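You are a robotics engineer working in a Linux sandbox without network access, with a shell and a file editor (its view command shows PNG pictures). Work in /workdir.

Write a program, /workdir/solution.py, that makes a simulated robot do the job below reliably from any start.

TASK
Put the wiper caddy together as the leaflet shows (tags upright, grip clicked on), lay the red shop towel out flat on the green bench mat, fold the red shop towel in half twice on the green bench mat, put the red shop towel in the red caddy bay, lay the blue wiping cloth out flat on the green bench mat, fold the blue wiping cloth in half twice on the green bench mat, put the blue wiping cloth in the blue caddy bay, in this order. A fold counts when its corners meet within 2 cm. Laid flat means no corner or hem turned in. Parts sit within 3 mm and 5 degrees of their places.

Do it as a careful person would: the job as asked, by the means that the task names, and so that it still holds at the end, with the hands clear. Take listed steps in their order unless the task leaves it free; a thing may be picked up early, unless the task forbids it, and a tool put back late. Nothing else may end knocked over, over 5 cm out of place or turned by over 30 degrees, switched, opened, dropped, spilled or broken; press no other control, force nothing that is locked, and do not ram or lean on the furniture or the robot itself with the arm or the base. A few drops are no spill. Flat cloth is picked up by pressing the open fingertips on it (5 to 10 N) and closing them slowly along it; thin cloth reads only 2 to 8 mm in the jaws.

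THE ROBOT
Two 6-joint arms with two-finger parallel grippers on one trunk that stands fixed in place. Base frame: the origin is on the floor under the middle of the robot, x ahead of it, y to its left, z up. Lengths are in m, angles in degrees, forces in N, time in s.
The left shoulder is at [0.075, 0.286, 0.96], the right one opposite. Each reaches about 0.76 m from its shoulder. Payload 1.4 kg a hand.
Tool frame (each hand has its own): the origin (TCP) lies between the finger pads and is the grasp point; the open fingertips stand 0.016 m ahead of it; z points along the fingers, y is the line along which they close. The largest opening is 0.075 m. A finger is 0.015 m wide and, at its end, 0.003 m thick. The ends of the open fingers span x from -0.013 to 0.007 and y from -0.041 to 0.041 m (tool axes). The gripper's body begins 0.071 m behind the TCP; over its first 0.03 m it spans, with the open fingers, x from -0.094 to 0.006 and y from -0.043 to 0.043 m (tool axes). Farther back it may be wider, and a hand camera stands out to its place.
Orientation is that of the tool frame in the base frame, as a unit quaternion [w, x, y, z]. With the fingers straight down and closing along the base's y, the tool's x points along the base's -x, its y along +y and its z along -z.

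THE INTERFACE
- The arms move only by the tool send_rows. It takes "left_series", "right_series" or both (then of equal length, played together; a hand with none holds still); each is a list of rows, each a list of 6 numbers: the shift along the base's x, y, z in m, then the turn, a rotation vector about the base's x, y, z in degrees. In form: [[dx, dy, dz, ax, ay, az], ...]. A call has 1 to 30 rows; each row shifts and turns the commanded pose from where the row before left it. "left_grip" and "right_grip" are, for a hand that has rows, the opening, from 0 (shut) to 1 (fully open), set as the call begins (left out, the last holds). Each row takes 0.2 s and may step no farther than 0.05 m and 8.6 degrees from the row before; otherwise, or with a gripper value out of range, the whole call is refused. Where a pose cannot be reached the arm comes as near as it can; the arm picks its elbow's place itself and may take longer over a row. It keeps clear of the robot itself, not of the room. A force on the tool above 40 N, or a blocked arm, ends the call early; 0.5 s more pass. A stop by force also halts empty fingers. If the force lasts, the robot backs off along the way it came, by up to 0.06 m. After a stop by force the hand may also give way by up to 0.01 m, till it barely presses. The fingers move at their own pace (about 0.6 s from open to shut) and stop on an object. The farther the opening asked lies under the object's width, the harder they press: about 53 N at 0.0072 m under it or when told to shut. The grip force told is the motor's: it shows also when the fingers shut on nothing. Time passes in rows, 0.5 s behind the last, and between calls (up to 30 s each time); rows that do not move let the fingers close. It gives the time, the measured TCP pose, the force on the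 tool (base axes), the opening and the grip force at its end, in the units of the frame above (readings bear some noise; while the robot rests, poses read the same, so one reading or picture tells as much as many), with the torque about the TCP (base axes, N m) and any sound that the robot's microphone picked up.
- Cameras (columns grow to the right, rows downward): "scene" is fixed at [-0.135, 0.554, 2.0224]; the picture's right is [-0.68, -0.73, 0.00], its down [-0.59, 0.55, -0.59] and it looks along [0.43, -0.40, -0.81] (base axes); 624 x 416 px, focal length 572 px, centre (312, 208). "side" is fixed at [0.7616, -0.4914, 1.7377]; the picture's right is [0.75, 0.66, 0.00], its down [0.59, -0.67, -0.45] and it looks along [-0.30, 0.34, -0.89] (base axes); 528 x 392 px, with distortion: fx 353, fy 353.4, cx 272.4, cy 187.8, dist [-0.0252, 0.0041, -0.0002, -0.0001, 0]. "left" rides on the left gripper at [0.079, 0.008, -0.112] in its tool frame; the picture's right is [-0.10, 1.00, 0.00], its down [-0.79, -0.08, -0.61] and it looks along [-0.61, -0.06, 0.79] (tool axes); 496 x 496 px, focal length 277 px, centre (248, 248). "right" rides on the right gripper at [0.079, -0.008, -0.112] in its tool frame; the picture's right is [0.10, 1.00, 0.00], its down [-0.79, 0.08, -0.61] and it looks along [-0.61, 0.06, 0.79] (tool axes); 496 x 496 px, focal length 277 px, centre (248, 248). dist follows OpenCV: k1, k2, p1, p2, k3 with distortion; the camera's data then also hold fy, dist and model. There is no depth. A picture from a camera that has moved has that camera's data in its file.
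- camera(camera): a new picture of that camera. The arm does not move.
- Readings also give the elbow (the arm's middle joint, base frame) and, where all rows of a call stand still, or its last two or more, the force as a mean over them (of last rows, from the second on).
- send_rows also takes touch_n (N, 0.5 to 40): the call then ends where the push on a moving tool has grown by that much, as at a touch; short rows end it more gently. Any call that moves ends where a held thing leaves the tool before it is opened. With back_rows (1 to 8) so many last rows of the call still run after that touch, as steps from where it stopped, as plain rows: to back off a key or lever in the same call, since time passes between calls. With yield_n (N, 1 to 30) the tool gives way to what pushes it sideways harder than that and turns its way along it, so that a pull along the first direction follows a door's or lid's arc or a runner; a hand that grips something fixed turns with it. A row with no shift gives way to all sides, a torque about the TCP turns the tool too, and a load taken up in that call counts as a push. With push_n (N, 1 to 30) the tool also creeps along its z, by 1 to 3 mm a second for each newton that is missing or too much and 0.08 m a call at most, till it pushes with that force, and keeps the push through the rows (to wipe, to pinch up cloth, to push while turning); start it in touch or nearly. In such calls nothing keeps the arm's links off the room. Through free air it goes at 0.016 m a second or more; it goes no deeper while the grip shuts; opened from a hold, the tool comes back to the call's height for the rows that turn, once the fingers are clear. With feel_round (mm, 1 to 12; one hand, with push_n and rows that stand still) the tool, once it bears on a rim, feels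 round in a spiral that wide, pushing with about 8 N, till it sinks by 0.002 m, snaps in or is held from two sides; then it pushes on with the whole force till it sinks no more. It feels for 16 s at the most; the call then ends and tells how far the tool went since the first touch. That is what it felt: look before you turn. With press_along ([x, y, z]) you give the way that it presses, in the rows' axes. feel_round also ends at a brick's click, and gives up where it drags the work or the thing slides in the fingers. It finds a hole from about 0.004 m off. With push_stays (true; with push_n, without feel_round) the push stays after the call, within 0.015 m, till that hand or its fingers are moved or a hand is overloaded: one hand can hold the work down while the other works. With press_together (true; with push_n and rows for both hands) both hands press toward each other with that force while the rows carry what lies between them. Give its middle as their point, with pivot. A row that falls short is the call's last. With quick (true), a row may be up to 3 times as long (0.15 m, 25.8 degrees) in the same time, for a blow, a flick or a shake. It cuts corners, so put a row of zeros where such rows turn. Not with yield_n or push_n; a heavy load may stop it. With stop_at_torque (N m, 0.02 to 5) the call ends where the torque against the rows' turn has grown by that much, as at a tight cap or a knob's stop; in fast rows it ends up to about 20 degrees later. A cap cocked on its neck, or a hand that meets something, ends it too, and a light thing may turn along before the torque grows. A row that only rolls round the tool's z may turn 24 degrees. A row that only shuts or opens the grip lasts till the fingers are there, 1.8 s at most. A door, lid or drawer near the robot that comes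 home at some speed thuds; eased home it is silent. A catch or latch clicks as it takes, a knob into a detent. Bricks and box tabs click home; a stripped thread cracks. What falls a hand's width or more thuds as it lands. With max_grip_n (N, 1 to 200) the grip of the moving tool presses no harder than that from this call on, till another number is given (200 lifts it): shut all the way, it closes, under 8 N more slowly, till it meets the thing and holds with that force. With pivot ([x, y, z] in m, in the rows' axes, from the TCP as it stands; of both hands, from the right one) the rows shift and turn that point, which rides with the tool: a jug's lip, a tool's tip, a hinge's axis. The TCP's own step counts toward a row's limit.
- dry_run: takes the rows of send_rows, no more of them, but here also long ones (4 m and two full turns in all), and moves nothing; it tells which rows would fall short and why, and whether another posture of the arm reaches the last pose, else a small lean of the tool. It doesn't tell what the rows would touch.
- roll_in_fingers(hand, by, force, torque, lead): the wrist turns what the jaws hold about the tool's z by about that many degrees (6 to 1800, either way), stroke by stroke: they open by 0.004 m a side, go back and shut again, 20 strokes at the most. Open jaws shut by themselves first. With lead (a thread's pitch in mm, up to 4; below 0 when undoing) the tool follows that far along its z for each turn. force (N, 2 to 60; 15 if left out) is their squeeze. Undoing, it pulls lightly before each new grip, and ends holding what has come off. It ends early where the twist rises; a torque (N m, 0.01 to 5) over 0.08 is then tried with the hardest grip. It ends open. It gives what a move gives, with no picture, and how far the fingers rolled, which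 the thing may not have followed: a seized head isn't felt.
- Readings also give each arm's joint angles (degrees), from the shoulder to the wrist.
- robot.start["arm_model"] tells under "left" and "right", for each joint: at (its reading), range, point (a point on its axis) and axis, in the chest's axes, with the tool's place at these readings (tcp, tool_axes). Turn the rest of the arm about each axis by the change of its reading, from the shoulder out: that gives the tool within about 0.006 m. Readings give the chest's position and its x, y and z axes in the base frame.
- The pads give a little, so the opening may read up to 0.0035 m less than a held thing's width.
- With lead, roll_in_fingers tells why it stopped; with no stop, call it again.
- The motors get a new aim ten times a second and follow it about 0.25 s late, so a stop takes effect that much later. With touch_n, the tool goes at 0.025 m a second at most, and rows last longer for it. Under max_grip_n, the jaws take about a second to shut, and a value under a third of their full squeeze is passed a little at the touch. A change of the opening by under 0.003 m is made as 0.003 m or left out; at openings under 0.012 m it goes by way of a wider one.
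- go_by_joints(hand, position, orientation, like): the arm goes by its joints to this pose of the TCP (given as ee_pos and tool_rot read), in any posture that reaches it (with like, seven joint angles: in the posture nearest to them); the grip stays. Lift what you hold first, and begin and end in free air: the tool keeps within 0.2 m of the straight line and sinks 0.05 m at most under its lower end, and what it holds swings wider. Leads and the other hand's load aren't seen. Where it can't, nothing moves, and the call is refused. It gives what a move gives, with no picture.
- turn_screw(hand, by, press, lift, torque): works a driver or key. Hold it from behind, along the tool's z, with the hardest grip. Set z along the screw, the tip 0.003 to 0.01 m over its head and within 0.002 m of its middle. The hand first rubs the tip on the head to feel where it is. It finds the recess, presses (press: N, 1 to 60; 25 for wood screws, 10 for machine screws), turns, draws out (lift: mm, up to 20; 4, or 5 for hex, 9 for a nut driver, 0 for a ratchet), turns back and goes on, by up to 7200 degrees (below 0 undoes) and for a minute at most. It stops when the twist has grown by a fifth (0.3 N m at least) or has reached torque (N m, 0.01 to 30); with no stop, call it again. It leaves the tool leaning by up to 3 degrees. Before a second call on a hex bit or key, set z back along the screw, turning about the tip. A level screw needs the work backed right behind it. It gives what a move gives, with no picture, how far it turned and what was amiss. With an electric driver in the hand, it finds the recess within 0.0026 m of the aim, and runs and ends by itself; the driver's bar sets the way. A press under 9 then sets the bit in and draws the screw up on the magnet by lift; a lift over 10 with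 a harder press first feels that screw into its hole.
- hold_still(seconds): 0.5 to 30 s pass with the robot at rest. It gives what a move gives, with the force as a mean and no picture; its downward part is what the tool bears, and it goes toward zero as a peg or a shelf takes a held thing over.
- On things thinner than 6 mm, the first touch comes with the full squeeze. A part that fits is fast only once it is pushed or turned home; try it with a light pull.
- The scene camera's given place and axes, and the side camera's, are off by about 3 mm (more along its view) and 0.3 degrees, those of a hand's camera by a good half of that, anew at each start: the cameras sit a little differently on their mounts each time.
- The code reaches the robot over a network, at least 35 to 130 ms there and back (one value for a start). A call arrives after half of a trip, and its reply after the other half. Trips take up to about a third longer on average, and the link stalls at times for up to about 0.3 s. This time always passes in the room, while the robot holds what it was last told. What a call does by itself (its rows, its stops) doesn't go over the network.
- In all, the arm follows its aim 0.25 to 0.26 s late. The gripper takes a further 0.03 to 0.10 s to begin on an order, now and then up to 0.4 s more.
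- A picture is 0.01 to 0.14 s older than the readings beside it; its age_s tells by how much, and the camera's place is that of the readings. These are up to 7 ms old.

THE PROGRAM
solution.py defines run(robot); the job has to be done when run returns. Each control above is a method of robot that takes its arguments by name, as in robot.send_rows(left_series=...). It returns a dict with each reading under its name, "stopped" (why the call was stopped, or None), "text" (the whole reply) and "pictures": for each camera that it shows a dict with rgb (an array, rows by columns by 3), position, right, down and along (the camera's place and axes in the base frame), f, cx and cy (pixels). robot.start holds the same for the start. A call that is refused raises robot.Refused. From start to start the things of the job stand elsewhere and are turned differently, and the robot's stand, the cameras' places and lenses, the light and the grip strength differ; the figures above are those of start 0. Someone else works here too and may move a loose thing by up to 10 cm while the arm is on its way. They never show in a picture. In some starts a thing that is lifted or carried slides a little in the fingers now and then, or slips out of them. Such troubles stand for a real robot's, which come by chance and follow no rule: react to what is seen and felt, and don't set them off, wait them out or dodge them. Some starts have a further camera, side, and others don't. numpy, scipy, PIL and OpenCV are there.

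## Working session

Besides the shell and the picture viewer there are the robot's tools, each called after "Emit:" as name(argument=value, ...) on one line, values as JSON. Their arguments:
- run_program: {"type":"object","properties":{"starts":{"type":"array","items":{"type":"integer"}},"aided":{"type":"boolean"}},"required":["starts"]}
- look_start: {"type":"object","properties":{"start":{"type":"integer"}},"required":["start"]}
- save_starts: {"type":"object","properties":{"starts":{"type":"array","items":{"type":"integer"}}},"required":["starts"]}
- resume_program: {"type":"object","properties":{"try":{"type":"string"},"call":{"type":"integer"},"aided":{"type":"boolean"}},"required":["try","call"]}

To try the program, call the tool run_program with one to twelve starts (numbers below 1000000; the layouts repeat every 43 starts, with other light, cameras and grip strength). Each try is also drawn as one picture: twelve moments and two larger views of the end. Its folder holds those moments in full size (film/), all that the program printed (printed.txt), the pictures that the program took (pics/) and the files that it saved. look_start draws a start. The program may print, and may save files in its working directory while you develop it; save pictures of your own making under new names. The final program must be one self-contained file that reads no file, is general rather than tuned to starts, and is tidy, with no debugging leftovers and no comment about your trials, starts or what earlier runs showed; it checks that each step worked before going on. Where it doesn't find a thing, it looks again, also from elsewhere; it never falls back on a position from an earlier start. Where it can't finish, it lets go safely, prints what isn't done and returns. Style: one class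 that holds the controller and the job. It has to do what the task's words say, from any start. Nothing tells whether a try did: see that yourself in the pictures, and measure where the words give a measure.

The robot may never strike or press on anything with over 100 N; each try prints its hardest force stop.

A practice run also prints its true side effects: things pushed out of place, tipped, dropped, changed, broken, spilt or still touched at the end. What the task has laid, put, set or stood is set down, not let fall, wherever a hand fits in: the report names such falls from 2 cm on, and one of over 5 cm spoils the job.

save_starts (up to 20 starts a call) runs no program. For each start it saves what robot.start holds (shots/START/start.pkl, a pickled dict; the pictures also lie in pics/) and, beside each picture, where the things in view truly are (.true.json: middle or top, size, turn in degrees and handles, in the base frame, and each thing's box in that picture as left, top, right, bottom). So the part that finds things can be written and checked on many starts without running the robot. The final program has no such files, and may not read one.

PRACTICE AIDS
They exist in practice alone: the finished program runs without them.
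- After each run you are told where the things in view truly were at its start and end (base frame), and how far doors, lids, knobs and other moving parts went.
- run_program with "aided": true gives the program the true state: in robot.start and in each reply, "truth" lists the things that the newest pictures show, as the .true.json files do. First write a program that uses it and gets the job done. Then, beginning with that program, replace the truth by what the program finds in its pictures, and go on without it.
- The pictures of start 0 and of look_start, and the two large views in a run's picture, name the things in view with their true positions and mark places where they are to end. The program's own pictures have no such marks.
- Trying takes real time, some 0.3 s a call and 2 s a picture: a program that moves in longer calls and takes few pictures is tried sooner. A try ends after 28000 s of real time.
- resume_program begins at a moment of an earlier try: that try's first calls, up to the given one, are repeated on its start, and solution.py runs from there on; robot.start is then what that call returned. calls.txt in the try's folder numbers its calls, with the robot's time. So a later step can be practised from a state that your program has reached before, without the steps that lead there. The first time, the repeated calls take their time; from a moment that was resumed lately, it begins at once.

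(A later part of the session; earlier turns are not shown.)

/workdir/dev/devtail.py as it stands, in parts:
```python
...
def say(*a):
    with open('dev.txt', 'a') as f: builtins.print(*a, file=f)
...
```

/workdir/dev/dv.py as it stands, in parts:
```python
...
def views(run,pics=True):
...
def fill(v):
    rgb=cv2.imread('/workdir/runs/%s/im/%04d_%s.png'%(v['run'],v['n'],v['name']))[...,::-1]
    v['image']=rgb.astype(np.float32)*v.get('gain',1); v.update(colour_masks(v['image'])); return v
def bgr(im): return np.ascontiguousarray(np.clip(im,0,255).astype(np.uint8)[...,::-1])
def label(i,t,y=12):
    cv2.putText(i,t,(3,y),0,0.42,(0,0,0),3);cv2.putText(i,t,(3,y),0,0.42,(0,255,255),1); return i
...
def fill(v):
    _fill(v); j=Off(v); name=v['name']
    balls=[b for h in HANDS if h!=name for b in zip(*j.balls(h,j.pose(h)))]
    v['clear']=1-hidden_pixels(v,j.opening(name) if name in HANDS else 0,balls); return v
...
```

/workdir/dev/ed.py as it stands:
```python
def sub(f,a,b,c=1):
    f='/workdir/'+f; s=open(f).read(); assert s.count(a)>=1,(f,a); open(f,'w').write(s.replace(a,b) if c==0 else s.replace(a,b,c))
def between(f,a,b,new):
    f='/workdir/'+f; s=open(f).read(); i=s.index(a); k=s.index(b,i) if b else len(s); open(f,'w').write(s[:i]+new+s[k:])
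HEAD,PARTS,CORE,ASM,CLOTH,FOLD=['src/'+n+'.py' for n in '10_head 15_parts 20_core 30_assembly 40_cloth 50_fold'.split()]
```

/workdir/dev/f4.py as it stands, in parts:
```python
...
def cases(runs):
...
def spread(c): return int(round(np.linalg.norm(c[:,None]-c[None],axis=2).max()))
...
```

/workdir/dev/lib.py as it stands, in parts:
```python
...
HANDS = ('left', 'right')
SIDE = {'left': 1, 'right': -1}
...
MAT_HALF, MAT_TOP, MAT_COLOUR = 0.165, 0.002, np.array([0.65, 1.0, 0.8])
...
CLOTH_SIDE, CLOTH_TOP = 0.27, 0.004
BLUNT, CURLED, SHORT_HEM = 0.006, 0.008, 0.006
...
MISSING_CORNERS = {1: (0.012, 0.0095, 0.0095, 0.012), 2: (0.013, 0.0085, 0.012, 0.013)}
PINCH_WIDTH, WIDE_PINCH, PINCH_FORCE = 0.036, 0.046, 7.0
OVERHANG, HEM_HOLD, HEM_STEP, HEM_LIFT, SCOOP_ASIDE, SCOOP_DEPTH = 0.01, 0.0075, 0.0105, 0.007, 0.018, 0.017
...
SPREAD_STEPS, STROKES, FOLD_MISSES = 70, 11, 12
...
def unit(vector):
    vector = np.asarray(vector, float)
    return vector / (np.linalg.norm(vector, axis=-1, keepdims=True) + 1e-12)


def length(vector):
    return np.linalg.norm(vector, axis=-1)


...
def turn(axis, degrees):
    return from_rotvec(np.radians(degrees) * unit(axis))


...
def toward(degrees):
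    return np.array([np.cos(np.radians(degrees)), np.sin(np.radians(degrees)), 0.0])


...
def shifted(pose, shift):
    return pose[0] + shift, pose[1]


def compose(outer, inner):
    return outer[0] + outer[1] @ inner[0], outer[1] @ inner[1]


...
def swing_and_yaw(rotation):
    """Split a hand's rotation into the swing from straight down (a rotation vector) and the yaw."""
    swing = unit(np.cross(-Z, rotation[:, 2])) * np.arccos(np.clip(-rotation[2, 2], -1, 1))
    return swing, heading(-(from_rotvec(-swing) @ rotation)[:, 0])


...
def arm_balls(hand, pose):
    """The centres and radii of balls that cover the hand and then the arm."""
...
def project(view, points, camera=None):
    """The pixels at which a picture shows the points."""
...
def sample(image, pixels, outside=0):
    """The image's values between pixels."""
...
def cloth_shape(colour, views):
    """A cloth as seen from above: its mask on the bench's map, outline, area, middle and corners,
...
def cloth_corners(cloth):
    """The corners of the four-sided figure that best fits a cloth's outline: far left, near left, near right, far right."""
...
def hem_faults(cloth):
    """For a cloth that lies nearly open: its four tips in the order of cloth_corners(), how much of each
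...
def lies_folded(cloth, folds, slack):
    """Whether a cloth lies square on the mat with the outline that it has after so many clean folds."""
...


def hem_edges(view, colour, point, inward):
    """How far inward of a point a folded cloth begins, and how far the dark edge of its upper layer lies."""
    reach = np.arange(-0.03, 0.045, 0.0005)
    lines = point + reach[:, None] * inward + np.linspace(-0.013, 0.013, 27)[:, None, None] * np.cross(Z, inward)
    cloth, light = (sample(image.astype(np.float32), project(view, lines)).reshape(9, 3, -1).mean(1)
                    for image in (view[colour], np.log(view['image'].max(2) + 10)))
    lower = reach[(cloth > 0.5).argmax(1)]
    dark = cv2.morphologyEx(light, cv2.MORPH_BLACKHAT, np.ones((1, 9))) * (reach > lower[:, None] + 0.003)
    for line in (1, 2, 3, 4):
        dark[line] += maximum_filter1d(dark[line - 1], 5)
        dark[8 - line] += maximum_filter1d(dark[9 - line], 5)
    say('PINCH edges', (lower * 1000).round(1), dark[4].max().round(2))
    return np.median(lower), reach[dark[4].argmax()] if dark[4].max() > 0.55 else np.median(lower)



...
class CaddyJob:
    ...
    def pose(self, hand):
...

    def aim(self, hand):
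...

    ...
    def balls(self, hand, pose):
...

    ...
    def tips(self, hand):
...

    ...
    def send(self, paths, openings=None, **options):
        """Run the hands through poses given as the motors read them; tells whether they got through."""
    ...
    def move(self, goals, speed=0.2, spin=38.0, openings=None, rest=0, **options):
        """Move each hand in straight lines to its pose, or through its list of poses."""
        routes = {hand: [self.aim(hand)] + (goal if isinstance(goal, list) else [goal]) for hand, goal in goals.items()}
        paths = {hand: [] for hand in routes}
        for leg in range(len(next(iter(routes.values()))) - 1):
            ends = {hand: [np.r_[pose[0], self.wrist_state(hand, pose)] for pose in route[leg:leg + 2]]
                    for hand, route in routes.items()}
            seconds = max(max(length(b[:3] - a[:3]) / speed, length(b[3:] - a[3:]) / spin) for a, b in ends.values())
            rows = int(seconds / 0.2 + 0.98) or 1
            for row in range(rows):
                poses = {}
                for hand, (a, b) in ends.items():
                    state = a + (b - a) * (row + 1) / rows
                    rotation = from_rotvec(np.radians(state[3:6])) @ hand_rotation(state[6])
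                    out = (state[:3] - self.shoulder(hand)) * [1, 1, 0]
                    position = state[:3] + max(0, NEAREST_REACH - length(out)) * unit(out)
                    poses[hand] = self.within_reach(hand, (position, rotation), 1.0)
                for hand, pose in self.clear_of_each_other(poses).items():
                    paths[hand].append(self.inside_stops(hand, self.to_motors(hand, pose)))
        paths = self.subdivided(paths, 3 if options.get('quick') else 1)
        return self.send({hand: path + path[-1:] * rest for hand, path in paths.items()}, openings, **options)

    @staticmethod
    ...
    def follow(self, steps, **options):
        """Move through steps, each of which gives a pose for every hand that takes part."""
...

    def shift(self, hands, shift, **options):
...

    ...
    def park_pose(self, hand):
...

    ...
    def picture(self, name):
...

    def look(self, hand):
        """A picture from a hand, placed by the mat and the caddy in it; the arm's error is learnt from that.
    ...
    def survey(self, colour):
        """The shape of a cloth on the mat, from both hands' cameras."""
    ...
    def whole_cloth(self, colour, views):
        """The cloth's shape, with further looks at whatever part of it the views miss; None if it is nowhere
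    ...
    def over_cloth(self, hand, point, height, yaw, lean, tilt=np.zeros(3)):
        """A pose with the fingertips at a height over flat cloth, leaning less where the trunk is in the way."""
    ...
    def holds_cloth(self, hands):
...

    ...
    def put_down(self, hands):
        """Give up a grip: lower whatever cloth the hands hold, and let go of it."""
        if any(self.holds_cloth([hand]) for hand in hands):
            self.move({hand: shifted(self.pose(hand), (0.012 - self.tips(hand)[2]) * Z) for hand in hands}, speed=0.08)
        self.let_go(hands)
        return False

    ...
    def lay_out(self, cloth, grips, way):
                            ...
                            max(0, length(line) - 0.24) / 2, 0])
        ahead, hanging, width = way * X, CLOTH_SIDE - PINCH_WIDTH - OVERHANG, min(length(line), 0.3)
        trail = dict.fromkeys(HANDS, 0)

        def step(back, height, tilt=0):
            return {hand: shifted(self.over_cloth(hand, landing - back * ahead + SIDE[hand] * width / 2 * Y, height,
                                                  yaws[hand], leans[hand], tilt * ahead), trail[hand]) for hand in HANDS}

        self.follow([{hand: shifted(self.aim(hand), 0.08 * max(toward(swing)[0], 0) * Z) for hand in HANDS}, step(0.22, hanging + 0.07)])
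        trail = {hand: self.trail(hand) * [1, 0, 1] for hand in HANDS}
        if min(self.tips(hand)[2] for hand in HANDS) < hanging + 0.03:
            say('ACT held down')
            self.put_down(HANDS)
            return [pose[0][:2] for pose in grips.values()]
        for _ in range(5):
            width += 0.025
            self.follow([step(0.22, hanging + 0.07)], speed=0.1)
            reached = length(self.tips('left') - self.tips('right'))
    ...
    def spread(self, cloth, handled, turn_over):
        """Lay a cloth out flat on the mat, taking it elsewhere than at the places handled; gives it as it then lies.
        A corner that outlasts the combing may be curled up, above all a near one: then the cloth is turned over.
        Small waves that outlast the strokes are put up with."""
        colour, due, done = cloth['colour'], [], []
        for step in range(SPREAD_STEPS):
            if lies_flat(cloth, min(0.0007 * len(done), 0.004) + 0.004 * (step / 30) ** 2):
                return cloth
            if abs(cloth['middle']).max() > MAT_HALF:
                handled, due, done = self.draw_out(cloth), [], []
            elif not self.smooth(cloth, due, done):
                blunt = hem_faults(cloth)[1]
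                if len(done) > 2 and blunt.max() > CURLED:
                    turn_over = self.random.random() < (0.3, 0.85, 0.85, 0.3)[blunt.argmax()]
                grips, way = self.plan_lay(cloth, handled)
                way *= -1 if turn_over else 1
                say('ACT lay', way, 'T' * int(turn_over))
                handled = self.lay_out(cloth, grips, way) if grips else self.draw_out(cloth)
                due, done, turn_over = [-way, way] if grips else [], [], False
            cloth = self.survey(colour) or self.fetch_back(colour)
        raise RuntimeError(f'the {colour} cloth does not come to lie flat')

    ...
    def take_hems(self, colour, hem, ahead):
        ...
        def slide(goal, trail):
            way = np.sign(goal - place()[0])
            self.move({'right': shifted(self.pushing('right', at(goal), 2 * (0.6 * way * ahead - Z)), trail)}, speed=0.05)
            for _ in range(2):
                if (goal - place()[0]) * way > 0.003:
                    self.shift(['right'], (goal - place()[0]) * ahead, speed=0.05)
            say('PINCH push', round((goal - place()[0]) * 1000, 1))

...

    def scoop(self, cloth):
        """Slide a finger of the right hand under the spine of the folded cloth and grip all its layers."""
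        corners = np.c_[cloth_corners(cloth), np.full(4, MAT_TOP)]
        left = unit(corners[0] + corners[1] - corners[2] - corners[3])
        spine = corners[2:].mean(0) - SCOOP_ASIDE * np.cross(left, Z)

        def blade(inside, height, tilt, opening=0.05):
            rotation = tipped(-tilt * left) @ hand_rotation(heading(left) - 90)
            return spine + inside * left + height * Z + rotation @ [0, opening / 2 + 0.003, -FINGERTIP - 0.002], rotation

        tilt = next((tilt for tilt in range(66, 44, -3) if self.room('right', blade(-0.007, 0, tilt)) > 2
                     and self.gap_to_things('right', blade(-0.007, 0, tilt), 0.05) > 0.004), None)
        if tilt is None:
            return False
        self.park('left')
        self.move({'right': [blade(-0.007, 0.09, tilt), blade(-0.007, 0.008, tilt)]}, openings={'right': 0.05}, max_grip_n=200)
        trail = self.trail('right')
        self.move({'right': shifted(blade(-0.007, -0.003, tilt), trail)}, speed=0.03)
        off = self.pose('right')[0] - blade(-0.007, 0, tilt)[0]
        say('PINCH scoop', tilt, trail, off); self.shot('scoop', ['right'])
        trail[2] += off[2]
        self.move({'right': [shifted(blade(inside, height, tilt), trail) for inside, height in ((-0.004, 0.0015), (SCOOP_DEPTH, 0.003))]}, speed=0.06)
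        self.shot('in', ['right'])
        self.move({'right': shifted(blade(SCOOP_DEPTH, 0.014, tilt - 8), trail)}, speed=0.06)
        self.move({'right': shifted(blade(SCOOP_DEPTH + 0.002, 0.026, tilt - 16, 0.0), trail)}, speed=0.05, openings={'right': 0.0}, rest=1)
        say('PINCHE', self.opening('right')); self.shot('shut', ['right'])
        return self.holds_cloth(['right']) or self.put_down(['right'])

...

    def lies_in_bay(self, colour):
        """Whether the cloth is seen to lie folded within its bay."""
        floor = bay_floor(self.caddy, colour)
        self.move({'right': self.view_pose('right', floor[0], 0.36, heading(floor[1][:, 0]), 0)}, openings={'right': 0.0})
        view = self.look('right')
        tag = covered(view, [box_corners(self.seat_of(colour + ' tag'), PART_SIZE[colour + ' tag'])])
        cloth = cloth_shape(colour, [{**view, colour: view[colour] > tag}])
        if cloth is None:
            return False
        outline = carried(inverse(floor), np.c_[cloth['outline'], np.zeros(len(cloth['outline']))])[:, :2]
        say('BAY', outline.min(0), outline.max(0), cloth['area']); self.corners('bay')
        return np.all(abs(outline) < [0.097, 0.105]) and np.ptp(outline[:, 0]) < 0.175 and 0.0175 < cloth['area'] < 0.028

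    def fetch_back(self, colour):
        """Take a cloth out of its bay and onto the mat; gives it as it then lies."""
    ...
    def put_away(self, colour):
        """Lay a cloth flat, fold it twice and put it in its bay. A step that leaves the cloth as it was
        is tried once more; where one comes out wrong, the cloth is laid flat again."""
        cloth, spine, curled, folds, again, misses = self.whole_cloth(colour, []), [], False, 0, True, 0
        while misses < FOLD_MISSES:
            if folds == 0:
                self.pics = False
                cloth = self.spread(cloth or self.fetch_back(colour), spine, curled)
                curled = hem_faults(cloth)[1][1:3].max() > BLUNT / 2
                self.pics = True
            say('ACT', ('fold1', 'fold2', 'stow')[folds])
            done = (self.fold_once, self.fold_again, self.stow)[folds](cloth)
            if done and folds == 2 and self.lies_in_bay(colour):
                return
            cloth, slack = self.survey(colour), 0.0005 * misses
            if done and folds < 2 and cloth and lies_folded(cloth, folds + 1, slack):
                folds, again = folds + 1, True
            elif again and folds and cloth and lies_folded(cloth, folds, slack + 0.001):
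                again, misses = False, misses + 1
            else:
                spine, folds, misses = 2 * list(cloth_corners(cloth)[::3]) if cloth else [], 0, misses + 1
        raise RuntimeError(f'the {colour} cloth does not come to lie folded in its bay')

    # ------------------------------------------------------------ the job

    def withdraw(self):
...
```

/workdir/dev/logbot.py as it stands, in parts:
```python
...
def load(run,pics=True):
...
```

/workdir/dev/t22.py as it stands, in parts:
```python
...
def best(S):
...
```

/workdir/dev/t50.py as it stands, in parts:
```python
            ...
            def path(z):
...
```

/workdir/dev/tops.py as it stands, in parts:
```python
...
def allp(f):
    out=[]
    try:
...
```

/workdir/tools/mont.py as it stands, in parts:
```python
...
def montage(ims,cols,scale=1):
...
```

View /workdir/v/a.png

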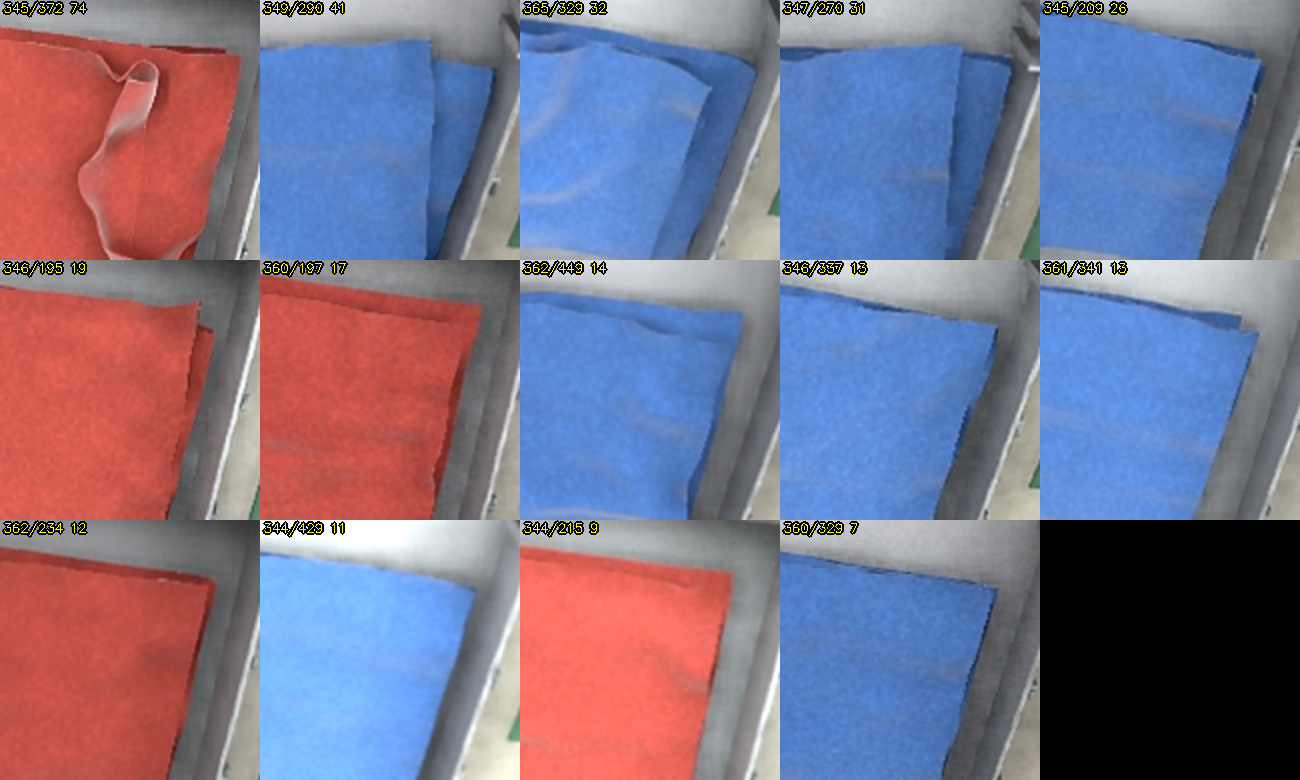

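```bash
cd /workdir; ls runs/064_start371/film; grep -c "near the other arm" runs/05[3-7]_start*/dev.txt runs/064*/dev.txt | grep -v ":0"; cd dev; sed -n 1,200p devtail.py | grep -n "def \|class " | head -30; cat > /tmp/q.py <<'EOF'
from tops import *
L=allp('/workdir/runs/064_start371/log.pkl'); print(type(L[0]), len(L))
for e in L:
    s=str(e)
    if 'near the other' in s or 'short' in s:
        i=s.find("'text'"); print(s[i:i+600]); break
V=views('064_start371',False)
for n in (80,81):
    sw,yaw=swing_and_yaw(V[n]['tool'][1]); print(V[n]['name'],V[n]['tool'][0],np.degrees(sw),yaw)
P=dict(allp('/workdir/runs/064_start371/plans.pkl'))
for h,p in P[70].items(): sw,yaw=swing_and_yaw(p[1]); print(h,p[0],np.degrees(sw),yaw)
B=(np.array([0.425,0,0.74]),np.eye(3))
a,b=[arm_balls(h,compose(B,V[n]['tool'])) for h,n in zip(HANDS,(80,81))]
D=length(a[0][:,None]-b[0][None])-a[1][:,None]-b[1][None]; i,k=np.unravel_index(D.argmin(),D.shape); print(D.min(),i,k,a[0][i],b[0][k])
EOF
PYTHONPATH=.:$PYTHONPATH python3 /tmp/q.py
```

```text
00_0s.png
01_20s.png
02_56s.png
03_83s.png
04_121s.png
05_158s.png
06_218s.png
07_271s.png
08_372s.png
09_459s.png
10_595s.png
11_643s.png
runs/055_start279/dev.txt:2
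runs/056_start315/dev.txt:2
runs/064_start371/dev.txt:704
8:def say(*a):
10:class Dev(CaddyJob):
11:    def __init__(self, robot):
15:    def state(self): return {k: v for k, v in self.__dict__.items() if k not in ('robot', 'reading', 't0', 'overview')}
16:    def mark(self, name=''):
18:    def restore(self, run, call):
20:    def send(self, paths, openings=None, **options):
27:    def picture(self, name):
29:    def keep(self, view):
31:    def look(self, hand):
35:    def true(self, name, key='centre'):
37:    def report(self, name, held=None):
47:def _plan(self, P): pickle.dump((self.seen_n, P), open('plans.pkl', 'ab'))
48:def _shot(self, t, cams=('left',)):
52:def _corners(self, t):
54:def _whole(self, colour, views):
68:def _truly(self, name):
<class 'tuple'> 796
'text': "time: 143.3\nleft_ee_pos: [0.3098, -0.0252, 0.8354]\nleft_tool_rot: [-0.04, 0.299, 0.953, -0.033]\nleft_ft_force: [-1.8, 0.4, 0.1]\nleft_moment: [0.02, -0.02, 0.03]\nleft_opening: 0.0019\nleft_grip_force: 51.0\nleft_joint angles: [48.7, 48.1, 0.0, 70.5, 63.5, 84.3, 13.7]\nleft_elbow: [0.2029, 0.137, 1.136]\nleft hand out of reach, approached as far as the arm can: row 4 (row 4: the arm would meet the other arm; short by 0.005 m and 3.0 degrees)\nright_ee_pos: [0.4791, -0.0852, 0.8429]\nright_tool_rot: [-0.132, 0.489, 0.853, 0.128]\nright_ft_force: [1.5, 0.7, -0.6]\nright_moment: [-0.0
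left [-0.1206 -0.0245  0.0977] [-3.2781  5.4581  0.    ] -31.816898346646102
right [ 0.0534 -0.0816  0.1013] [20.4719  3.0988 -0.    ] -61.330331628508674
left [-0.1541 -0.0559  0.022 ] [ 3.0159  9.5344 -0.    ] -17.553107196683175
right [ 0.0542 -0.0716  0.0235] [17.7488  9.2185 -0.    ] -62.55310719663812
-0.004655357772576325 10 9 [ 0.401  -0.0878  0.9995] [ 0.4484 -0.0599  0.9772]
```

```bash
cd /workdir/dev; cat > t86.py <<'EOF'
from tops import *
from f4 import cases,spread
R=[]; cache={}
for c in cases(sys.argv[1:]):
    if 'fold2' in c and spread(c['fold2'])<60:
        run=c['d'].split('/')[-1]
        if run not in cache: cache={run:(views(run,False),dict(allp(c['d']+'/cloths.pkl')))}
        V,C=cache[run]; n=c['nfold2']; k=C[n]; col=k['colour']
        ns=k.get('ns') or [i for i in V if n-5<=i<=n and 'tool' in V[i] and V[i]['tool'][0][2]>0.15]
        todo=[('mat',ns[0],c['fold2'])]
        if 'bay' in c: todo.append(('bay',next(i for i in sorted(V) if i>n+10 and V[i]['name']=='right' and V[i]['tool'][0][2]>0.2 and V[i]['tool'][0][1]<-0.2),c['bay']))
        for t,i,tr in todo:
            v=V[i]; fill(v); o=cloth_shape(col,[v])['outline']
            R.append((t,run[-3:]+'/%d'%i,col,tr,{x:(v[x].astype(np.float16) if x=='image' else v[x]) for x in ('image',col,'camera','lens','focus','centre','clear')},o,k['outline'],lies_folded(k,2,0.001)))
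pickle.dump(R,open('corner.pkl','wb')); print(len(R))
EOF
python3 t86.py 055 056 057 064; cat > t87.py <<'EOF'
from tops import *
from f4 import spread
R=pickle.load(open('corner.pkl','rb')); T=[]
for t,name,col,tr,v,o,o2,ok in R:
    if t!=sys.argv[1] or t=='mat' and not ok: continue
    v['image']=v['image'].astype(np.float32); q=cloth_corners({'outline':o}); a,b=unit(q[0]-q[1]),unit(q[2]-q[1]); r=np.arange(-0.012,0.068,0.0005)
    G=q[1]+r[::-1,None,None]*a+r[None,:,None]*b; G=np.concatenate([G,np.full(G.shape[:2]+(1,),CLOTH_TOP)],2)
    im=bgr(sample(v['image'],project(v,G))*1.3); off=tr[3,:2]-np.array([tr[:,0].min(),tr[:,1].max()])
    T.append((length(off),label(im,'%s %d %d,%d'%(name[:3],spread(tr),off[0],-off[1]))))
cv2.imwrite('/workdir/v/a.png',montage([t[1] for t in sorted(T,key=lambda t:-t[0])][:24],8))
EOF
python3 t87.py mat
```

```text
97
```

View /workdir/v/a.png

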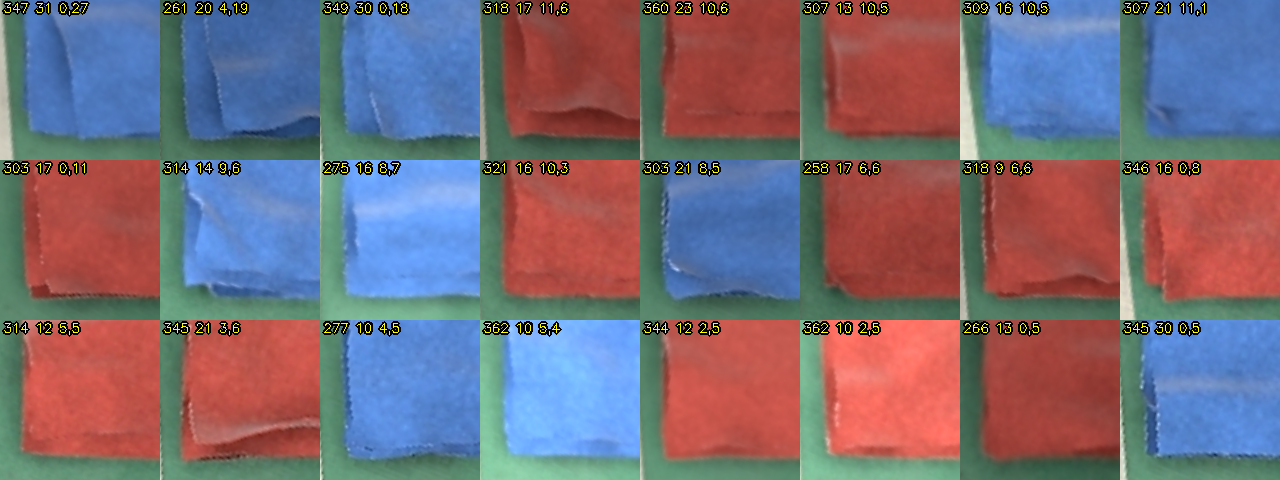

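```bash
cd /workdir/dev; cat > t88.py <<'EOF'
from tops import *
from f4 import spread
R=pickle.load(open('corner.pkl','rb')); T=[]
def inner(view,outline,lo):
    far,corner,right,_=np.c_[cloth_corners({'outline':outline}),np.full(4,CLOTH_TOP)]
    out=[]
    for along,inward in itertools.permutations(unit([far-corner,right-corner])):
        lines=corner+np.arange(0.006,0.042,0.001)[:36,None,None]*along+np.arange(lo-0.0015,0.065,0.0005)[:,None]*inward
        light=sample(np.log(view['image'].max(2)+10),project(view,lines)).reshape(12,3,-1).mean(1)
        step=light[:,6:]-light[:,:-6]; best=[]
        for s in (step,-step):
            tot=0*s[0]
            for l in np.minimum(s,0.12): tot=l+maximum_filter1d(tot,5)
            best.append(tot.max()/12)
        out+=best
    return out
for t,name,col,tr,v,o,o2,ok in R:
    if t=='mat' and not ok: continue
    v['image']=v['image'].astype(np.float32); off=tr[3,:2]-np.array([tr[:,0].min(),tr[:,1].max()])
    f=np.array(inner(v,o,float(sys.argv[1])))*1000
    T.append((t,-f.max(),'%s %s s%d top%d off %d,%d z%d %s'%(t,name,spread(tr),length(tr-tr[3]).max(),off[0],-off[1],tr[3,2],f.astype(int))))
for t in ('mat','bay'):
    S=sorted(x for x in T if x[0]==t)
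    for i,x in enumerate(S):
        if i<12 or int(x[2].split('top')[1].split()[0])>19: print(i,x[2])
    print(len(S))
EOF
python3 t88.py 0.014
```

```text
0 mat 347/247 s31 top31 off 0,27 z8 [108  62  34  28]
1 mat 261/410 s20 top20 off 4,19 z9 [103  49  30  31]
2 mat 314/548 s14 top12 off 9,6 z14 [37 46 79 38]
3 mat 307/545 s21 top14 off 11,1 z13 [35 19 63 27]
4 mat 345/349 s21 top20 off 3,6 z24 [26 36 47 58]
5 mat 303/309 s21 top20 off 8,5 z22 [28 17 55 42]
6 mat 349/267 s30 top30 off 0,18 z19 [43 54 35 38]
7 mat 318/374 s17 top16 off 11,6 z15 [37 54 32 38]
8 mat 321/288 s16 top10 off 10,3 z9 [29 38 45 53]
9 mat 277/216 s10 top8 off 4,5 z9 [28 47 28 33]
10 mat 345/186 s30 top28 off 0,5 z15 [28 32 42 47]
11 mat 314/349 s12 top7 off 5,5 z10 [19 45 35 43]
31 mat 260/284 s27 top27 off 0,4 z11 [20 30 30 30]
34 mat 274/331 s33 top30 off 2,3 z9 [14 28 18 28]
38
0 bay 260/307 s42 top41 off 0,21 z13 [120  68  79  38]
1 bay 307/568 s17 top13 off 10,3 z14 [ 37  27 120  65]
2 bay 324/596 s25 top18 off 3,17 z22 [120  38  72  30]
3 bay 347/270 s31 top30 off 0,28 z12 [120  85  30  50]
4 bay 349/290 s41 top40 off 0,38 z16 [115  65  30  37]
5 bay 315/570 s26 top26 off 0,25 z14 [112  73  43  37]
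6 bay 345/372 s74 top73 off 15,60 z49 [100 101  33  21]
7 bay 323/507 s19 top19 off 0,13 z17 [90 20 42 50]
8 bay 365/329 s32 top32 off 6,23 z28 [86 41 71 34]
9 bay 323/712 s37 top36 off 16,4 z12 [39 26 56 85]
10 bay 362/449 s14 top13 off 13,1 z11 [39 19 78 48]
11 bay 309/355 s14 top12 off 10,6 z17 [33 23 54 74]
12 bay 314/571 s21 top21 off 19,8 z12 [37 28 70 38]
13 bay 283/237 s26 top26 off 0,8 z15 [29 35 70 55]
15 bay 345/209 s26 top22 off 0,6 z23 [26 31 45 67]
20 bay 303/332 s22 top22 off 9,6 z25 [31 12 60 52]
21 bay 326/422 s21 top20 off 2,4 z23 [38 12 32 59]
23 bay 321/477 s25 top20 off 9,18 z10 [44 24 55 34]
36 bay 274/354 s25 top21 off 2,6 z16 [30 29 33 39]
42
```

```bash
cd /workdir/dev; sed -n 47,53p devtail.py; cat > t89.py <<'EOF'
from tops import *
from f4 import cases,spread
R=[]; cache={}
for c in cases(sys.argv[1:]):
    if 'bay' in c:
        run=c['d'].split('/')[-1]
        if run not in cache: cache={run:(views(run,False),dict(allp(c['d']+'/cloths.pkl')))}
        V,C=cache[run]; n=c['nfold2']; k=C[n]; col=k['colour']
        i=next(i for i in sorted(V) if i>n); v=V[i]
        if v['name']=='right' and v['tool'][0][2]<0.04:
            fill(v); R.append((run[-3:]+'/%d'%i,col,c['fold2'],c['bay'],{x:(v[x].astype(np.float16) if x=='image' else v[x]) for x in ('image',col,'camera','lens','focus','centre','clear')},k['outline']))
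pickle.dump(R,open('scoop.pkl','wb')); print(len(R))
EOF
python3 t89.py 055 056 057 064; cat > t90.py <<'EOF'
from tops import *
from f4 import spread
R=pickle.load(open('scoop.pkl','rb')); T=[]
for name,col,tr,bay,v,o in R:
    p=project(v,tr.mean(0)/1000); im=cv2.getRectSubPix(bgr(v['image'].astype(np.float32)*1.3),(70,70),tuple(map(float,p))); im=cv2.resize(im,(210,210),interpolation=cv2.INTER_CUBIC)
    for c in project(v,tr/1000): cv2.circle(im,tuple(((c-p)*3+105).astype(int).tolist()),1,(0,255,255),-1)
    T.append((spread(tr),label(np.ascontiguousarray(np.rot90(im,-1)),'%s %d>%d z%d'%(name[:3],spread(tr),spread(bay),tr[:,2].max()))))
T=[t[1] for t in sorted(T,key=lambda t:-t[0])]; print(R[-1][4]['camera'][0])
cv2.imwrite('/workdir/v/a.png',montage(T[:15]+T[-3:],6))
EOF
python3 t90.py
```

```text
def _plan(self, P): pickle.dump((self.seen_n, P), open('plans.pkl', 'ab'))
def _shot(self, t, cams=('left',)):
    if not self.pics: return
    for h in cams: self.picture(h)
    self.corners(t)
def _corners(self, t):
    c = self.true(self.nm, 'own_corners'); say('HANG', t, (c*1000).round().astype(int).tolist(), np.sort(length(c[:, None] - c[None])[np.triu_indices(4, 1)] * 1000).round())
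42
[-0.1376 -0.0875  0.0727]
```

View /workdir/v/a.png

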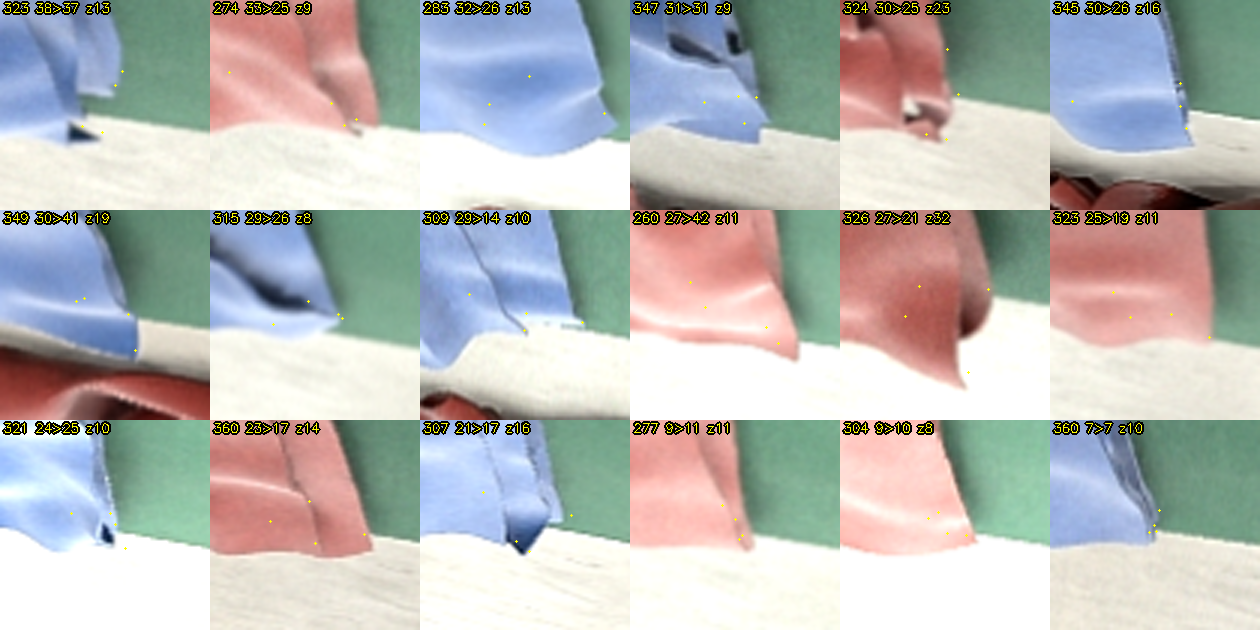

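```bash
cd /workdir/dev; cat > t91.py <<'EOF'
from tops import *
from f4 import spread
R=pickle.load(open('scoop.pkl','rb')); T=[]
for name,col,tr,bay,v,o in R:
    v['image']=v['image'].astype(np.float32)
    far,corner=np.c_[cloth_corners({'outline':o}),np.zeros(4)][:2]; hs=np.arange(0,0.045,0.0005)
    P=corner+np.arange(-0.005,0.03,0.002)[:,None,None]*unit(far-corner)+hs[:,None]*Z
    r,g,b=np.moveaxis(sample(v['image'],project(v,P))+4,2,0); m=(r>1.16*g) if col=='red' else (b>1.12*r)&(b>1.06*g)
    h=(m*hs).max()*1000; h0=(sample(v[col],project(v,P))*hs).max()*1000
    E=np.array([corner[0],MAT_HALF,MAT_TOP])+np.arange(-0.05,-0.02,0.002)[:,None,None]*X+(hs-0.02)[:,None]*Z
    e=np.median((sample(v['image'],project(v,E))@[-1.12,1,0]>0).sum(1))*0.5-20
    T.append((round(h-e),'h%d m%d e%.0f z%d s%d>%d%s'%(h,h0,e,tr[:,2].max(),spread(tr),spread(bay),'' if lies_folded({'outline':o},2,0.0005) else 'x')))
print(' | '.join('%d %s'%t for t in sorted(T)))
EOF
python3 t91.py
```

```text
8 h8 m7 e0 z9 s16>16 | 8 h9 m1 e2 z7 s10>14 | 10 h10 m2 e0 z8 s29>26x | 10 h12 m10 e2 z10 s11>12 | 10 h14 m13 e4 z11 s27>42 | 12 h12 m7 e0 z9 s10>16 | 12 h13 m8 e1 z10 s12>12 | 12 h16 m13 e4 z15 s17>17 | 12 h17 m12 e5 z9 s31>31 | 12 h17 m16 e5 z8 s16>19 | 13 h18 m16 e5 z13 s12>13 | 14 h14 m11 e0 z10 s24>25x | 14 h15 m13 e0 z9 s33>25 | 14 h15 m13 e2 z11 s25>19x | 14 h15 m13 e2 z8 s13>14 | 14 h15 m14 e2 z16 s21>17 | 14 h15 m8 e2 z9 s10>21 | 14 h16 m12 e3 z6 s12>9 | 14 h17 m14 e2 z11 s9>11 | 14 h17 m16 e2 z12 s10>12 | 14 h18 m5 e4 z6 s13>13 | 15 h17 m12 e2 z13 s32>26x | 15 h17 m12 e2 z13 s38>37x | 16 h16 m15 e1 z8 s9>10 | 16 h17 m16 e1 z19 s30>41 | 16 h18 m15 e2 z10 s7>7 | 16 h18 m16 e2 z18 s17>15 | 16 h18 m17 e2 z10 s20>18 | 16 h18 m17 e2 z13 s18>19x | 17 h19 m16 e2 z10 s14>11 | 18 h18 m16 e0 z15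 s14>21 | 18 h20 m19 e3 z14 s23>17 | 18 h21 m15 e4 z10 s16>11 | 18 h21 m20 e2 z20 s18>32 | 20 h22 m19 e2 z22 s21>22 | 20 h23 m21 e4 z16 s30>26 | 20 h23 m22 e3 z16 s17>16 | 22 h23 m21 e1 z23 s30>25x | 22 h26 m25 e4 z24 s21>74 | 23 h24 m23 e2 z11 s13>16 | 24 h24 m19 e1 z10 s29>14x | 30 h34 m33 e4 z32 s27>21x
```

```bash
cd /workdir/dev; cat > t92.py <<'EOF'
from tops import *
from f4 import spread
R=pickle.load(open('corner.pkl','rb')); T=[]
def inner(view,outline,thr):
    far,corner,right,_=np.c_[cloth_corners({'outline':outline}),np.full(4,CLOTH_TOP)]
    out=[]; reach=np.arange(-0.0015,0.06,0.0005)
    for along,inward in itertools.permutations(unit([far-corner,right-corner])):
        lines=corner+np.linspace(0.045,0.01,36)[:,None,None]*along+reach[:,None]*inward
        light=sample(np.log(view['image'].max(2)+10),project(view,lines)).reshape(12,3,-1).mean(1)
        tot=0*reach[6:]
        for l in np.minimum(light[:,6:]-light[:,:-6],0.12): tot=l+maximum_filter1d(tot,5)
        pk=(tot>thr*12)&(tot==maximum_filter1d(tot,15))
        out.append((reach[3:-3]*pk).max())
    return out
for t,name,col,tr,v,o,o2,ok in R:
    if t=='mat' and not ok: continue
    v['image']=v['image'].astype(np.float32); off=tr[3,:2]-np.array([tr[:,0].min(),tr[:,1].max()])
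    f=np.array(inner(v,o,float(sys.argv[1])))*1000
    T.append((t,-length(f),'%d(%d,%d) s%d o%d,%d'%(length(f),f[1],f[0],spread(tr),off[0],-off[1]),spread(tr)))
for t in ('mat','bay'):
    print(t,' | '.join(x[2] for x in sorted(T) if x[0]==t and (x[1]<-11 or x[3]>20)))
EOF
python3 t92.py 0.065; python3 t92.py 0.05
```

```text
mat 25(3,25) s31 o0,27 | 20(0,20) s20 o4,19 | 17(16,1) s21 o8,5 | 15(3,15) s30 o0,18 | 14(14,2) s14 o9,6 | 12(12,3) s17 o11,6 | 11(11,2) s16 o10,3 | 8(2,8) s30 o0,5 | 6(6,3) s21 o3,6 | 6(5,3) s33 o2,3 | 4(2,3) s27 o0,4 | 2(2,2) s23 o10,6 | 1(1,1) s21 o11,1
bay 56(15,54) s25 o3,17 | 45(1,45) s74 o15,60 | 41(41,8) s26 o0,8 | 34(8,34) s41 o0,38 | 30(7,29) s31 o0,28 | 28(5,28) s26 o0,25 | 28(15,24) s32 o6,23 | 28(16,23) s42 o0,21 | 21(16,15) s21 o19,8 | 20(20,6) s17 o10,3 | 18(10,15) s18 o7,15 | 16(13,10) s19 o3,15 | 16(10,12) s19 o0,12 | 15(15,2) s14 o13,1 | 15(4,14) s25 o9,18 | 14(14,1) s16 o12,1 | 14(0,14) s19 o0,13 | 13(13,3) s21 o12,3 | 13(12,5) s37 o16,4 | 13(11,7) s16 o12,5 | 12(12,4) s17 o10,6 | 12(9,9) s17 o10,8 | 12(11,5) s14 o10,6 | 11(11,1) s9 o8,5 | 11(11,1) s22 o9,6 | 7(4,6) s26 o0,6 | 6(5,3) s21 o2,4 | 6(5,4) s25 o2,6
mat 43(43,1) s21 o8,5 | 25(3,25) s31 o0,27 | 20(0,20) s20 o4,19 | 19(15,12) s21 o11,1 | 19(12,15) s17 o11,6 | 15(3,15) s30 o0,18 | 14(14,2) s14 o9,6 | 11(11,2) s16 o10,3 | 8(2,8) s30 o0,5 | 6(6,3) s21 o3,6 | 6(5,3) s33 o2,3 | 4(2,3) s27 o0,4 | 2(2,2) s23 o10,6
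bay 60(26,54) s25 o3,17 | 51(51,4) s12 o7,4 | 48(48,9) s17 o10,8 | 45(1,45) s74 o15,60 | 41(41,8) s26 o0,8 | 37(37,1) s22 o9,6 | 34(8,34) s41 o0,38 | 34(13,32) s19 o3,15 | 32(29,14) s25 o9,18 | 30(7,29) s31 o0,28 | 28(5,28) s26 o0,25 | 28(15,24) s32 o6,23 | 28(16,23) s42 o0,21 | 21(16,15) s21 o19,8 | 20(20,6) s17 o10,3 | 18(10,15) s18 o7,15 | 16(10,12) s19 o0,12 | 15(15,2) s14 o13,1 | 14(14,1) s16 o12,1 | 14(0,14) s19 o0,13 | 13(13,3) s21 o12,3 | 13(12,5) s37 o16,4 | 13(11,7) s16 o12,5 | 12(12,4) s17 o10,6 | 12(11,5) s14 o10,6 | 11(11,1) s9 o8,5 | 7(4,6) s26 o0,6 | 6(5,3) s21 o2,4 | 6(5,4) s25 o2,6
```

```bash
cd /workdir; cat > /tmp/e.py <<'EOF'
from ed import *
sub(HEAD,"def hem_edges(view",'''def top_corner_inset(view, cloth):
    """How far the top layer's corner lies within the outline of a cloth folded twice, by the shadows of its hems."""
    far, corner, right, _ = np.c_[cloth_corners(cloth), np.full(4, CLOTH_TOP)]
    reach, insets = np.arange(-0.0015, 0.06, 0.0005), []
    for along, inward in itertools.permutations(unit([far - corner, right - corner])):
        lines = corner + np.linspace(0.045, 0.01, 36)[:, None, None] * along + reach[:, None] * inward
        edge = np.zeros(len(reach) - 6)
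        for light in sample(np.log(view['image'].max(2) + 10), project(view, lines)).reshape(12, 3, -1).mean(1):
            edge = maximum_filter1d(edge, 5) + np.minimum(light[6:] - light[:-6], 0.12)
        insets.append((reach[3:-3] * (edge > 0.78) * (edge == maximum_filter1d(edge, 15))).max())
    return length(insets)


def hem_edges(view''')
sub(HEAD,"PINCH_WIDTH, WIDE_PINCH,","""# After two folds: how far in the top corner may lie, and how high the corners may stand.
CORNER_INSET, CORNER_HEIGHT = 0.014, 0.018
PINCH_WIDTH, WIDE_PINCH,""")
sub(CORE,"""        return self.send({hand: path + path[-1:] * rest for hand, path in paths.items()}, openings, **options)
""",'''        arrived = self.send({hand: path + path[-1:] * rest for hand, path in paths.items()}, openings, **options)
        if 'other arm' in (self.reading['stopped'] or ''):
            self.unhook()
        return arrived

    def unhook(self):
        """Draw the arms a little apart, about the way in which their nearest parts face each other."""
        left, right = (self.balls(hand, self.pose(hand)) for hand in HANDS)
        apart = left[0][:, None] - right[0][None]
        nearness = np.exp((left[1][:, None] + right[1][None] - length(apart)) / 0.01)
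        way = unit(unit((unit(apart) * nearness[..., None]).sum((0, 1))) + self.random.normal(0, 0.25, 3))
        say('ACT unhook', way)
        self.send({hand: [shifted(self.command[hand], step * (SIDE[hand] * way + abs(way[2]) * Z)) for step in (0.008, 0.016, 0.024)]
                   for hand in HANDS})
''')
sub(CLOTH,"""        if any(self.holds_cloth([hand]) for hand in hands):
            self.move(""","""        for _ in range(2):
            if any(self.holds_cloth([hand]) and self.tips(hand)[2] > 0.02 for hand in hands):
                self.move(""")
sub(FOLD,"""        self.follow([{hand: shifted(self.aim(hand), 0.08 * max(toward(swing)[0], 0) * Z) for hand in HANDS}, step(0.22, hanging + 0.07)])
""","""        rise, apart = 0.08 * max(toward(swing)[0], 0) * Z, (turn(Z, 0.35 * swing) @ line - line) / 2
        self.follow([{hand: shifted(self.aim(hand), rise + SIDE[hand] * apart) for hand in HANDS}, step(0.22, hanging + 0.07)])
""")
sub(FOLD,"    def scoop(self, cloth):",'''    def corners_meet(self, cloth, slack):
        """Whether the corners of a cloth folded twice lie together, as seen from above and from low over its spine."""
        inset = top_corner_inset(self.look('left'), cloth)
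        corners = np.c_[cloth_corners(cloth), np.zeros(4)]
        self.move({'right': [self.over_cloth('right', corners[2:].mean(0) - SCOOP_ASIDE * X, height, 0, 6, -55 * Y) for height in (0.1, 0.03)],
                   'left': [self.park_pose('left')] * 2}, rest=1)
        view, heights = self.picture('right'), np.arange(0, 0.045, 0.0005)
        above = corners[1] + np.arange(-0.005, 0.025, 0.002)[:, None, None] * unit(corners[0] - corners[1]) + heights[:, None] * Z
        height = (sample(view[cloth['colour']], project(view, above)) * heights).max()
        say('MEET', round(inset * 1000), round(height * 1000)); self.corners('meet')
        self.shift(['right'], 0.07 * Z)
        return max(inset - CORNER_INSET, height - CORNER_HEIGHT) < slack

    def scoop(self, cloth):''')
sub(FOLD,"def lies_in_bay(self, colour):","def lies_in_bay(self, colour, slack):")
sub(FOLD,"cloth['area']); self.corners('bay')","cloth['area'], top_corner_inset(view, cloth)); self.corners('bay')")
sub(FOLD,"""        return np.all(abs(outline) < [0.097, 0.105]) and np.ptp(outline[:, 0]) < 0.175 and 0.0175 < cloth['area'] < 0.028
""","""        return (np.all(abs(outline) < [0.097, 0.105]) and np.ptp(outline[:, 0]) < 0.175 and 0.0175 < cloth['area'] < 0.028
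                and top_corner_inset(view, cloth) < CORNER_INSET + 0.0035 + 2 * slack)
""")
between(FOLD,"        cloth, spine, curled, folds, again, misses =",None,'''        cloth, spine, curled, folds, again, misses = self.whole_cloth(colour, []), [], False, 0, True, 0
        while misses < FOLD_MISSES:
            slack = 0.0001 * misses ** 2
            if folds == 0:
                self.pics = False
                cloth = self.spread(cloth or self.fetch_back(colour), spine, curled)
                curled = hem_faults(cloth)[1][1:3].max() > BLUNT / 2 or misses % 3 == 2
                self.pics = True
            say('ACT', ('fold1', 'fold2', 'stow')[folds])
            done = (self.fold_once, self.fold_again, self.stow)[folds](cloth)
            if done and folds == 2 and self.lies_in_bay(colour, slack):
                return
            cloth = self.survey(colour)
            if done and folds < 2 and cloth and lies_folded(cloth, folds + 1, slack) and (folds == 0 or self.corners_meet(cloth, slack)):
                folds, again = folds + 1, True
            elif again and folds and cloth and lies_folded(cloth, folds, slack + 0.001):
                again = False
            else:
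                spine = 2 * list(cloth_corners(cloth)[::3]) if cloth else []
                curled, folds, misses = curled and cloth and cloth['area'] > 0.03, 0, misses + 1
        raise RuntimeError(f'the {colour} cloth does not come to lie folded in its bay')
''')
sub(FOLD,"'T' * int(turn_over)","'T' * bool(turn_over)")
EOF
cd dev; PYTHONPATH=.:$PYTHONPATH python3 /tmp/e.py; cd ..; python3 dev/f3.py 064 | cut -c1-250 | head -30; grep -h "^BAY" runs/064*/dev.txt
```

```text
344 152 F1 [3 3] R [-1  1 -3] L [ 0  3 -1] [[138,276,138,274],[1,3,5,2],4]  -> fold2  from [[0,-2,0,1],[-1,-3,1,4],[4,5,3,4]]
344 193    F2 [11 12] [[142,136,134,132],[2,2,6,0],5]  H2.6/0 S3.0 -> stow
344 193       BAY [8 9]   -> blue
344 288 F1 [4 5] R [4 2 2] L [3 3 0] [[137,276,136,276],[2,4,3,0],4]  -> fold2  from [[3,1,0,0],[5,-2,-1,-1],[4,5,3,3]]
344 322    F2 [246 248] [[131,246,135,266],[5,1,1,5],8]  H2.3/0 -> lay
344 357 F1 [4 4] R [4 1 1] L [2 3 0] [[138,278,137,275],[2,5,5,1],6]  -> fold2  from [[0,2,-1,0],[1,-2,1,-3],[4,4,3,4]]
344 407    F2 [12 14] [[147,139,137,132],[5,7,4,1],5]  H3.3/0 S3.0 -> stow
344 407       BAY [ 9 11]   -> -
345 145 F1 [ 4 17] R [-3  3  1] L [-13  11   1] [[137,275,133,270],[1,7,5,0],6]  -> fold2  from [[4,0,0,-2],[1,-4,-2,0],[4,2,2,6]]
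345 187    F2 [29 30] [[140,140,137,130],[4,4,5,4],3]  H3.1/0 S2.3 -> stow
345 187       BAY [23 26]   -> red
345 308 F1 [ 2 16] R [0 0 2] L [ -2   3 -16] [[136,275,136,270],[1,4,6,1],6]  -> fold2  from [[-1,-2,-2,-1],[-1,1,-5,-1],[2,9,3,5]]
345 350    F2 [20 21] [[133,137,137,129],[3,1,7,2],5]  H3.2/0 S3.4 -> stow
345 350       BAY [73 74]   -> -
346 132 F1 [5 5] R [0 2 5] L [-1  2  4] [[137,276,138,271],[1,3,7,2],5]  -> fold2  from [[0,-1,2,1],[2,-2,3,-2],[3,3,4,6]]
346 173    F2 [16 16] [[143,140,137,132],[5,8,4,1],6]  H3.2/0 S3.2 -> stow
346 173       BAY [19 19]   -> blue
346 274 F1 [4 7] R [1 3 2] L [-2  3  6] [[138,277,134,271],[3,5,4,0],6]  -> fold2  from [[1,-1,1,0],[-4,6,0,1],[6,3,4,2]]
346 315    F2 [10 12] [[136,136,137,131],[1,4,5,2],4]  H3.2/0 S3.2 -> stow
346 315       BAY [13 13]   -> -
347 127 F1 [2 3] R [2 1 2] L [ 0  1 -2] [[135,275,137,274],[0,3,3,1],6]  -> fold2  from [[-1,0,0,0],[-2,2,0,-3],[2,2,5,4]]
347 162    F2 [232 234] [[137,233,130,273],[9,0,1,8],10]  H2.3/2 -> lay
347 207 F1 [3 6] R [-2  2 -1] L [ 0  4 -5] [[139,277,137,275],[1,3,2,5],3]  -> fold2  from [[1,-1,0,0],[-3,-3,-1,-1],[4,2,3,4]]
347 248    F2 [24 31] [[143,140,136,137],[4,6,2,8],6]  H3.1/0 S1.6 -> stow
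347 248       BAY [27 31]   -> red
349 227 F1 [ 3 10] R [ 0  2 -2] L [ 0  6 -8] [[135,277,136,271],[0,6,5,0],6]  -> fold2  from [[1,2,0,2],[0,-1,1,5],[5,3,5,3]]
349 268    F2 [29 30] [[145,131,133,135],[9,5,2,3],7]  H3.0/0 S3.0 -> stow
349 268       BAY [39 41]   -> red
352 238 F1 [13 17] R [-4 12 11] L [-12   4   2] [[133,271,140,274],[3,7,9,1],7]  -> fold2  from [[0,-2,2,0],[-1,4,4,6],[7,3,3,5]]
352 276    F2 [22 26] [[142,138,130,127],[5,12,5,4],9]  H2.9/0 S2.2 -> lay
BAY [-0.0713 -0.0678] [0.0721 0.0792] 0.02069325
BAY [-0.0635 -0.0644] [0.0832 0.0939] 0.021969
BAY [-0.0716 -0.0669] [0.0787 0.0865] 0.0205335
BAY [-0.0698 -0.0653] [0.071  0.0892] 0.0210645
BAY [-0.0727 -0.0655] [0.0729 0.0921] 0.02165175
BAY [-0.0697 -0.0638] [0.0769 0.0922] 0.02110725
BAY [-0.0829 -0.0638] [0.0655 0.1013] 0.022513500000000002
BAY [-0.0786 -0.0636] [0.0697 0.0999] 0.0223425
BAY [-0.0699 -0.0653] [0.0717 0.0848] 0.02047275
BAY [-0.0666 -0.0637] [0.0764 0.0823] 0.020385
BAY [-0.0659 -0.0745] [0.0829 0.0797] 0.020317500000000002
BAY [-0.0674 -0.0652] [0.075  0.0864] 0.020817000000000002
BAY [-0.0649 -0.0651] [0.0861 0.0805] 0.0204615
BAY [-0.0682 -0.064 ] [0.0779 0.1017] 0.02234025
```

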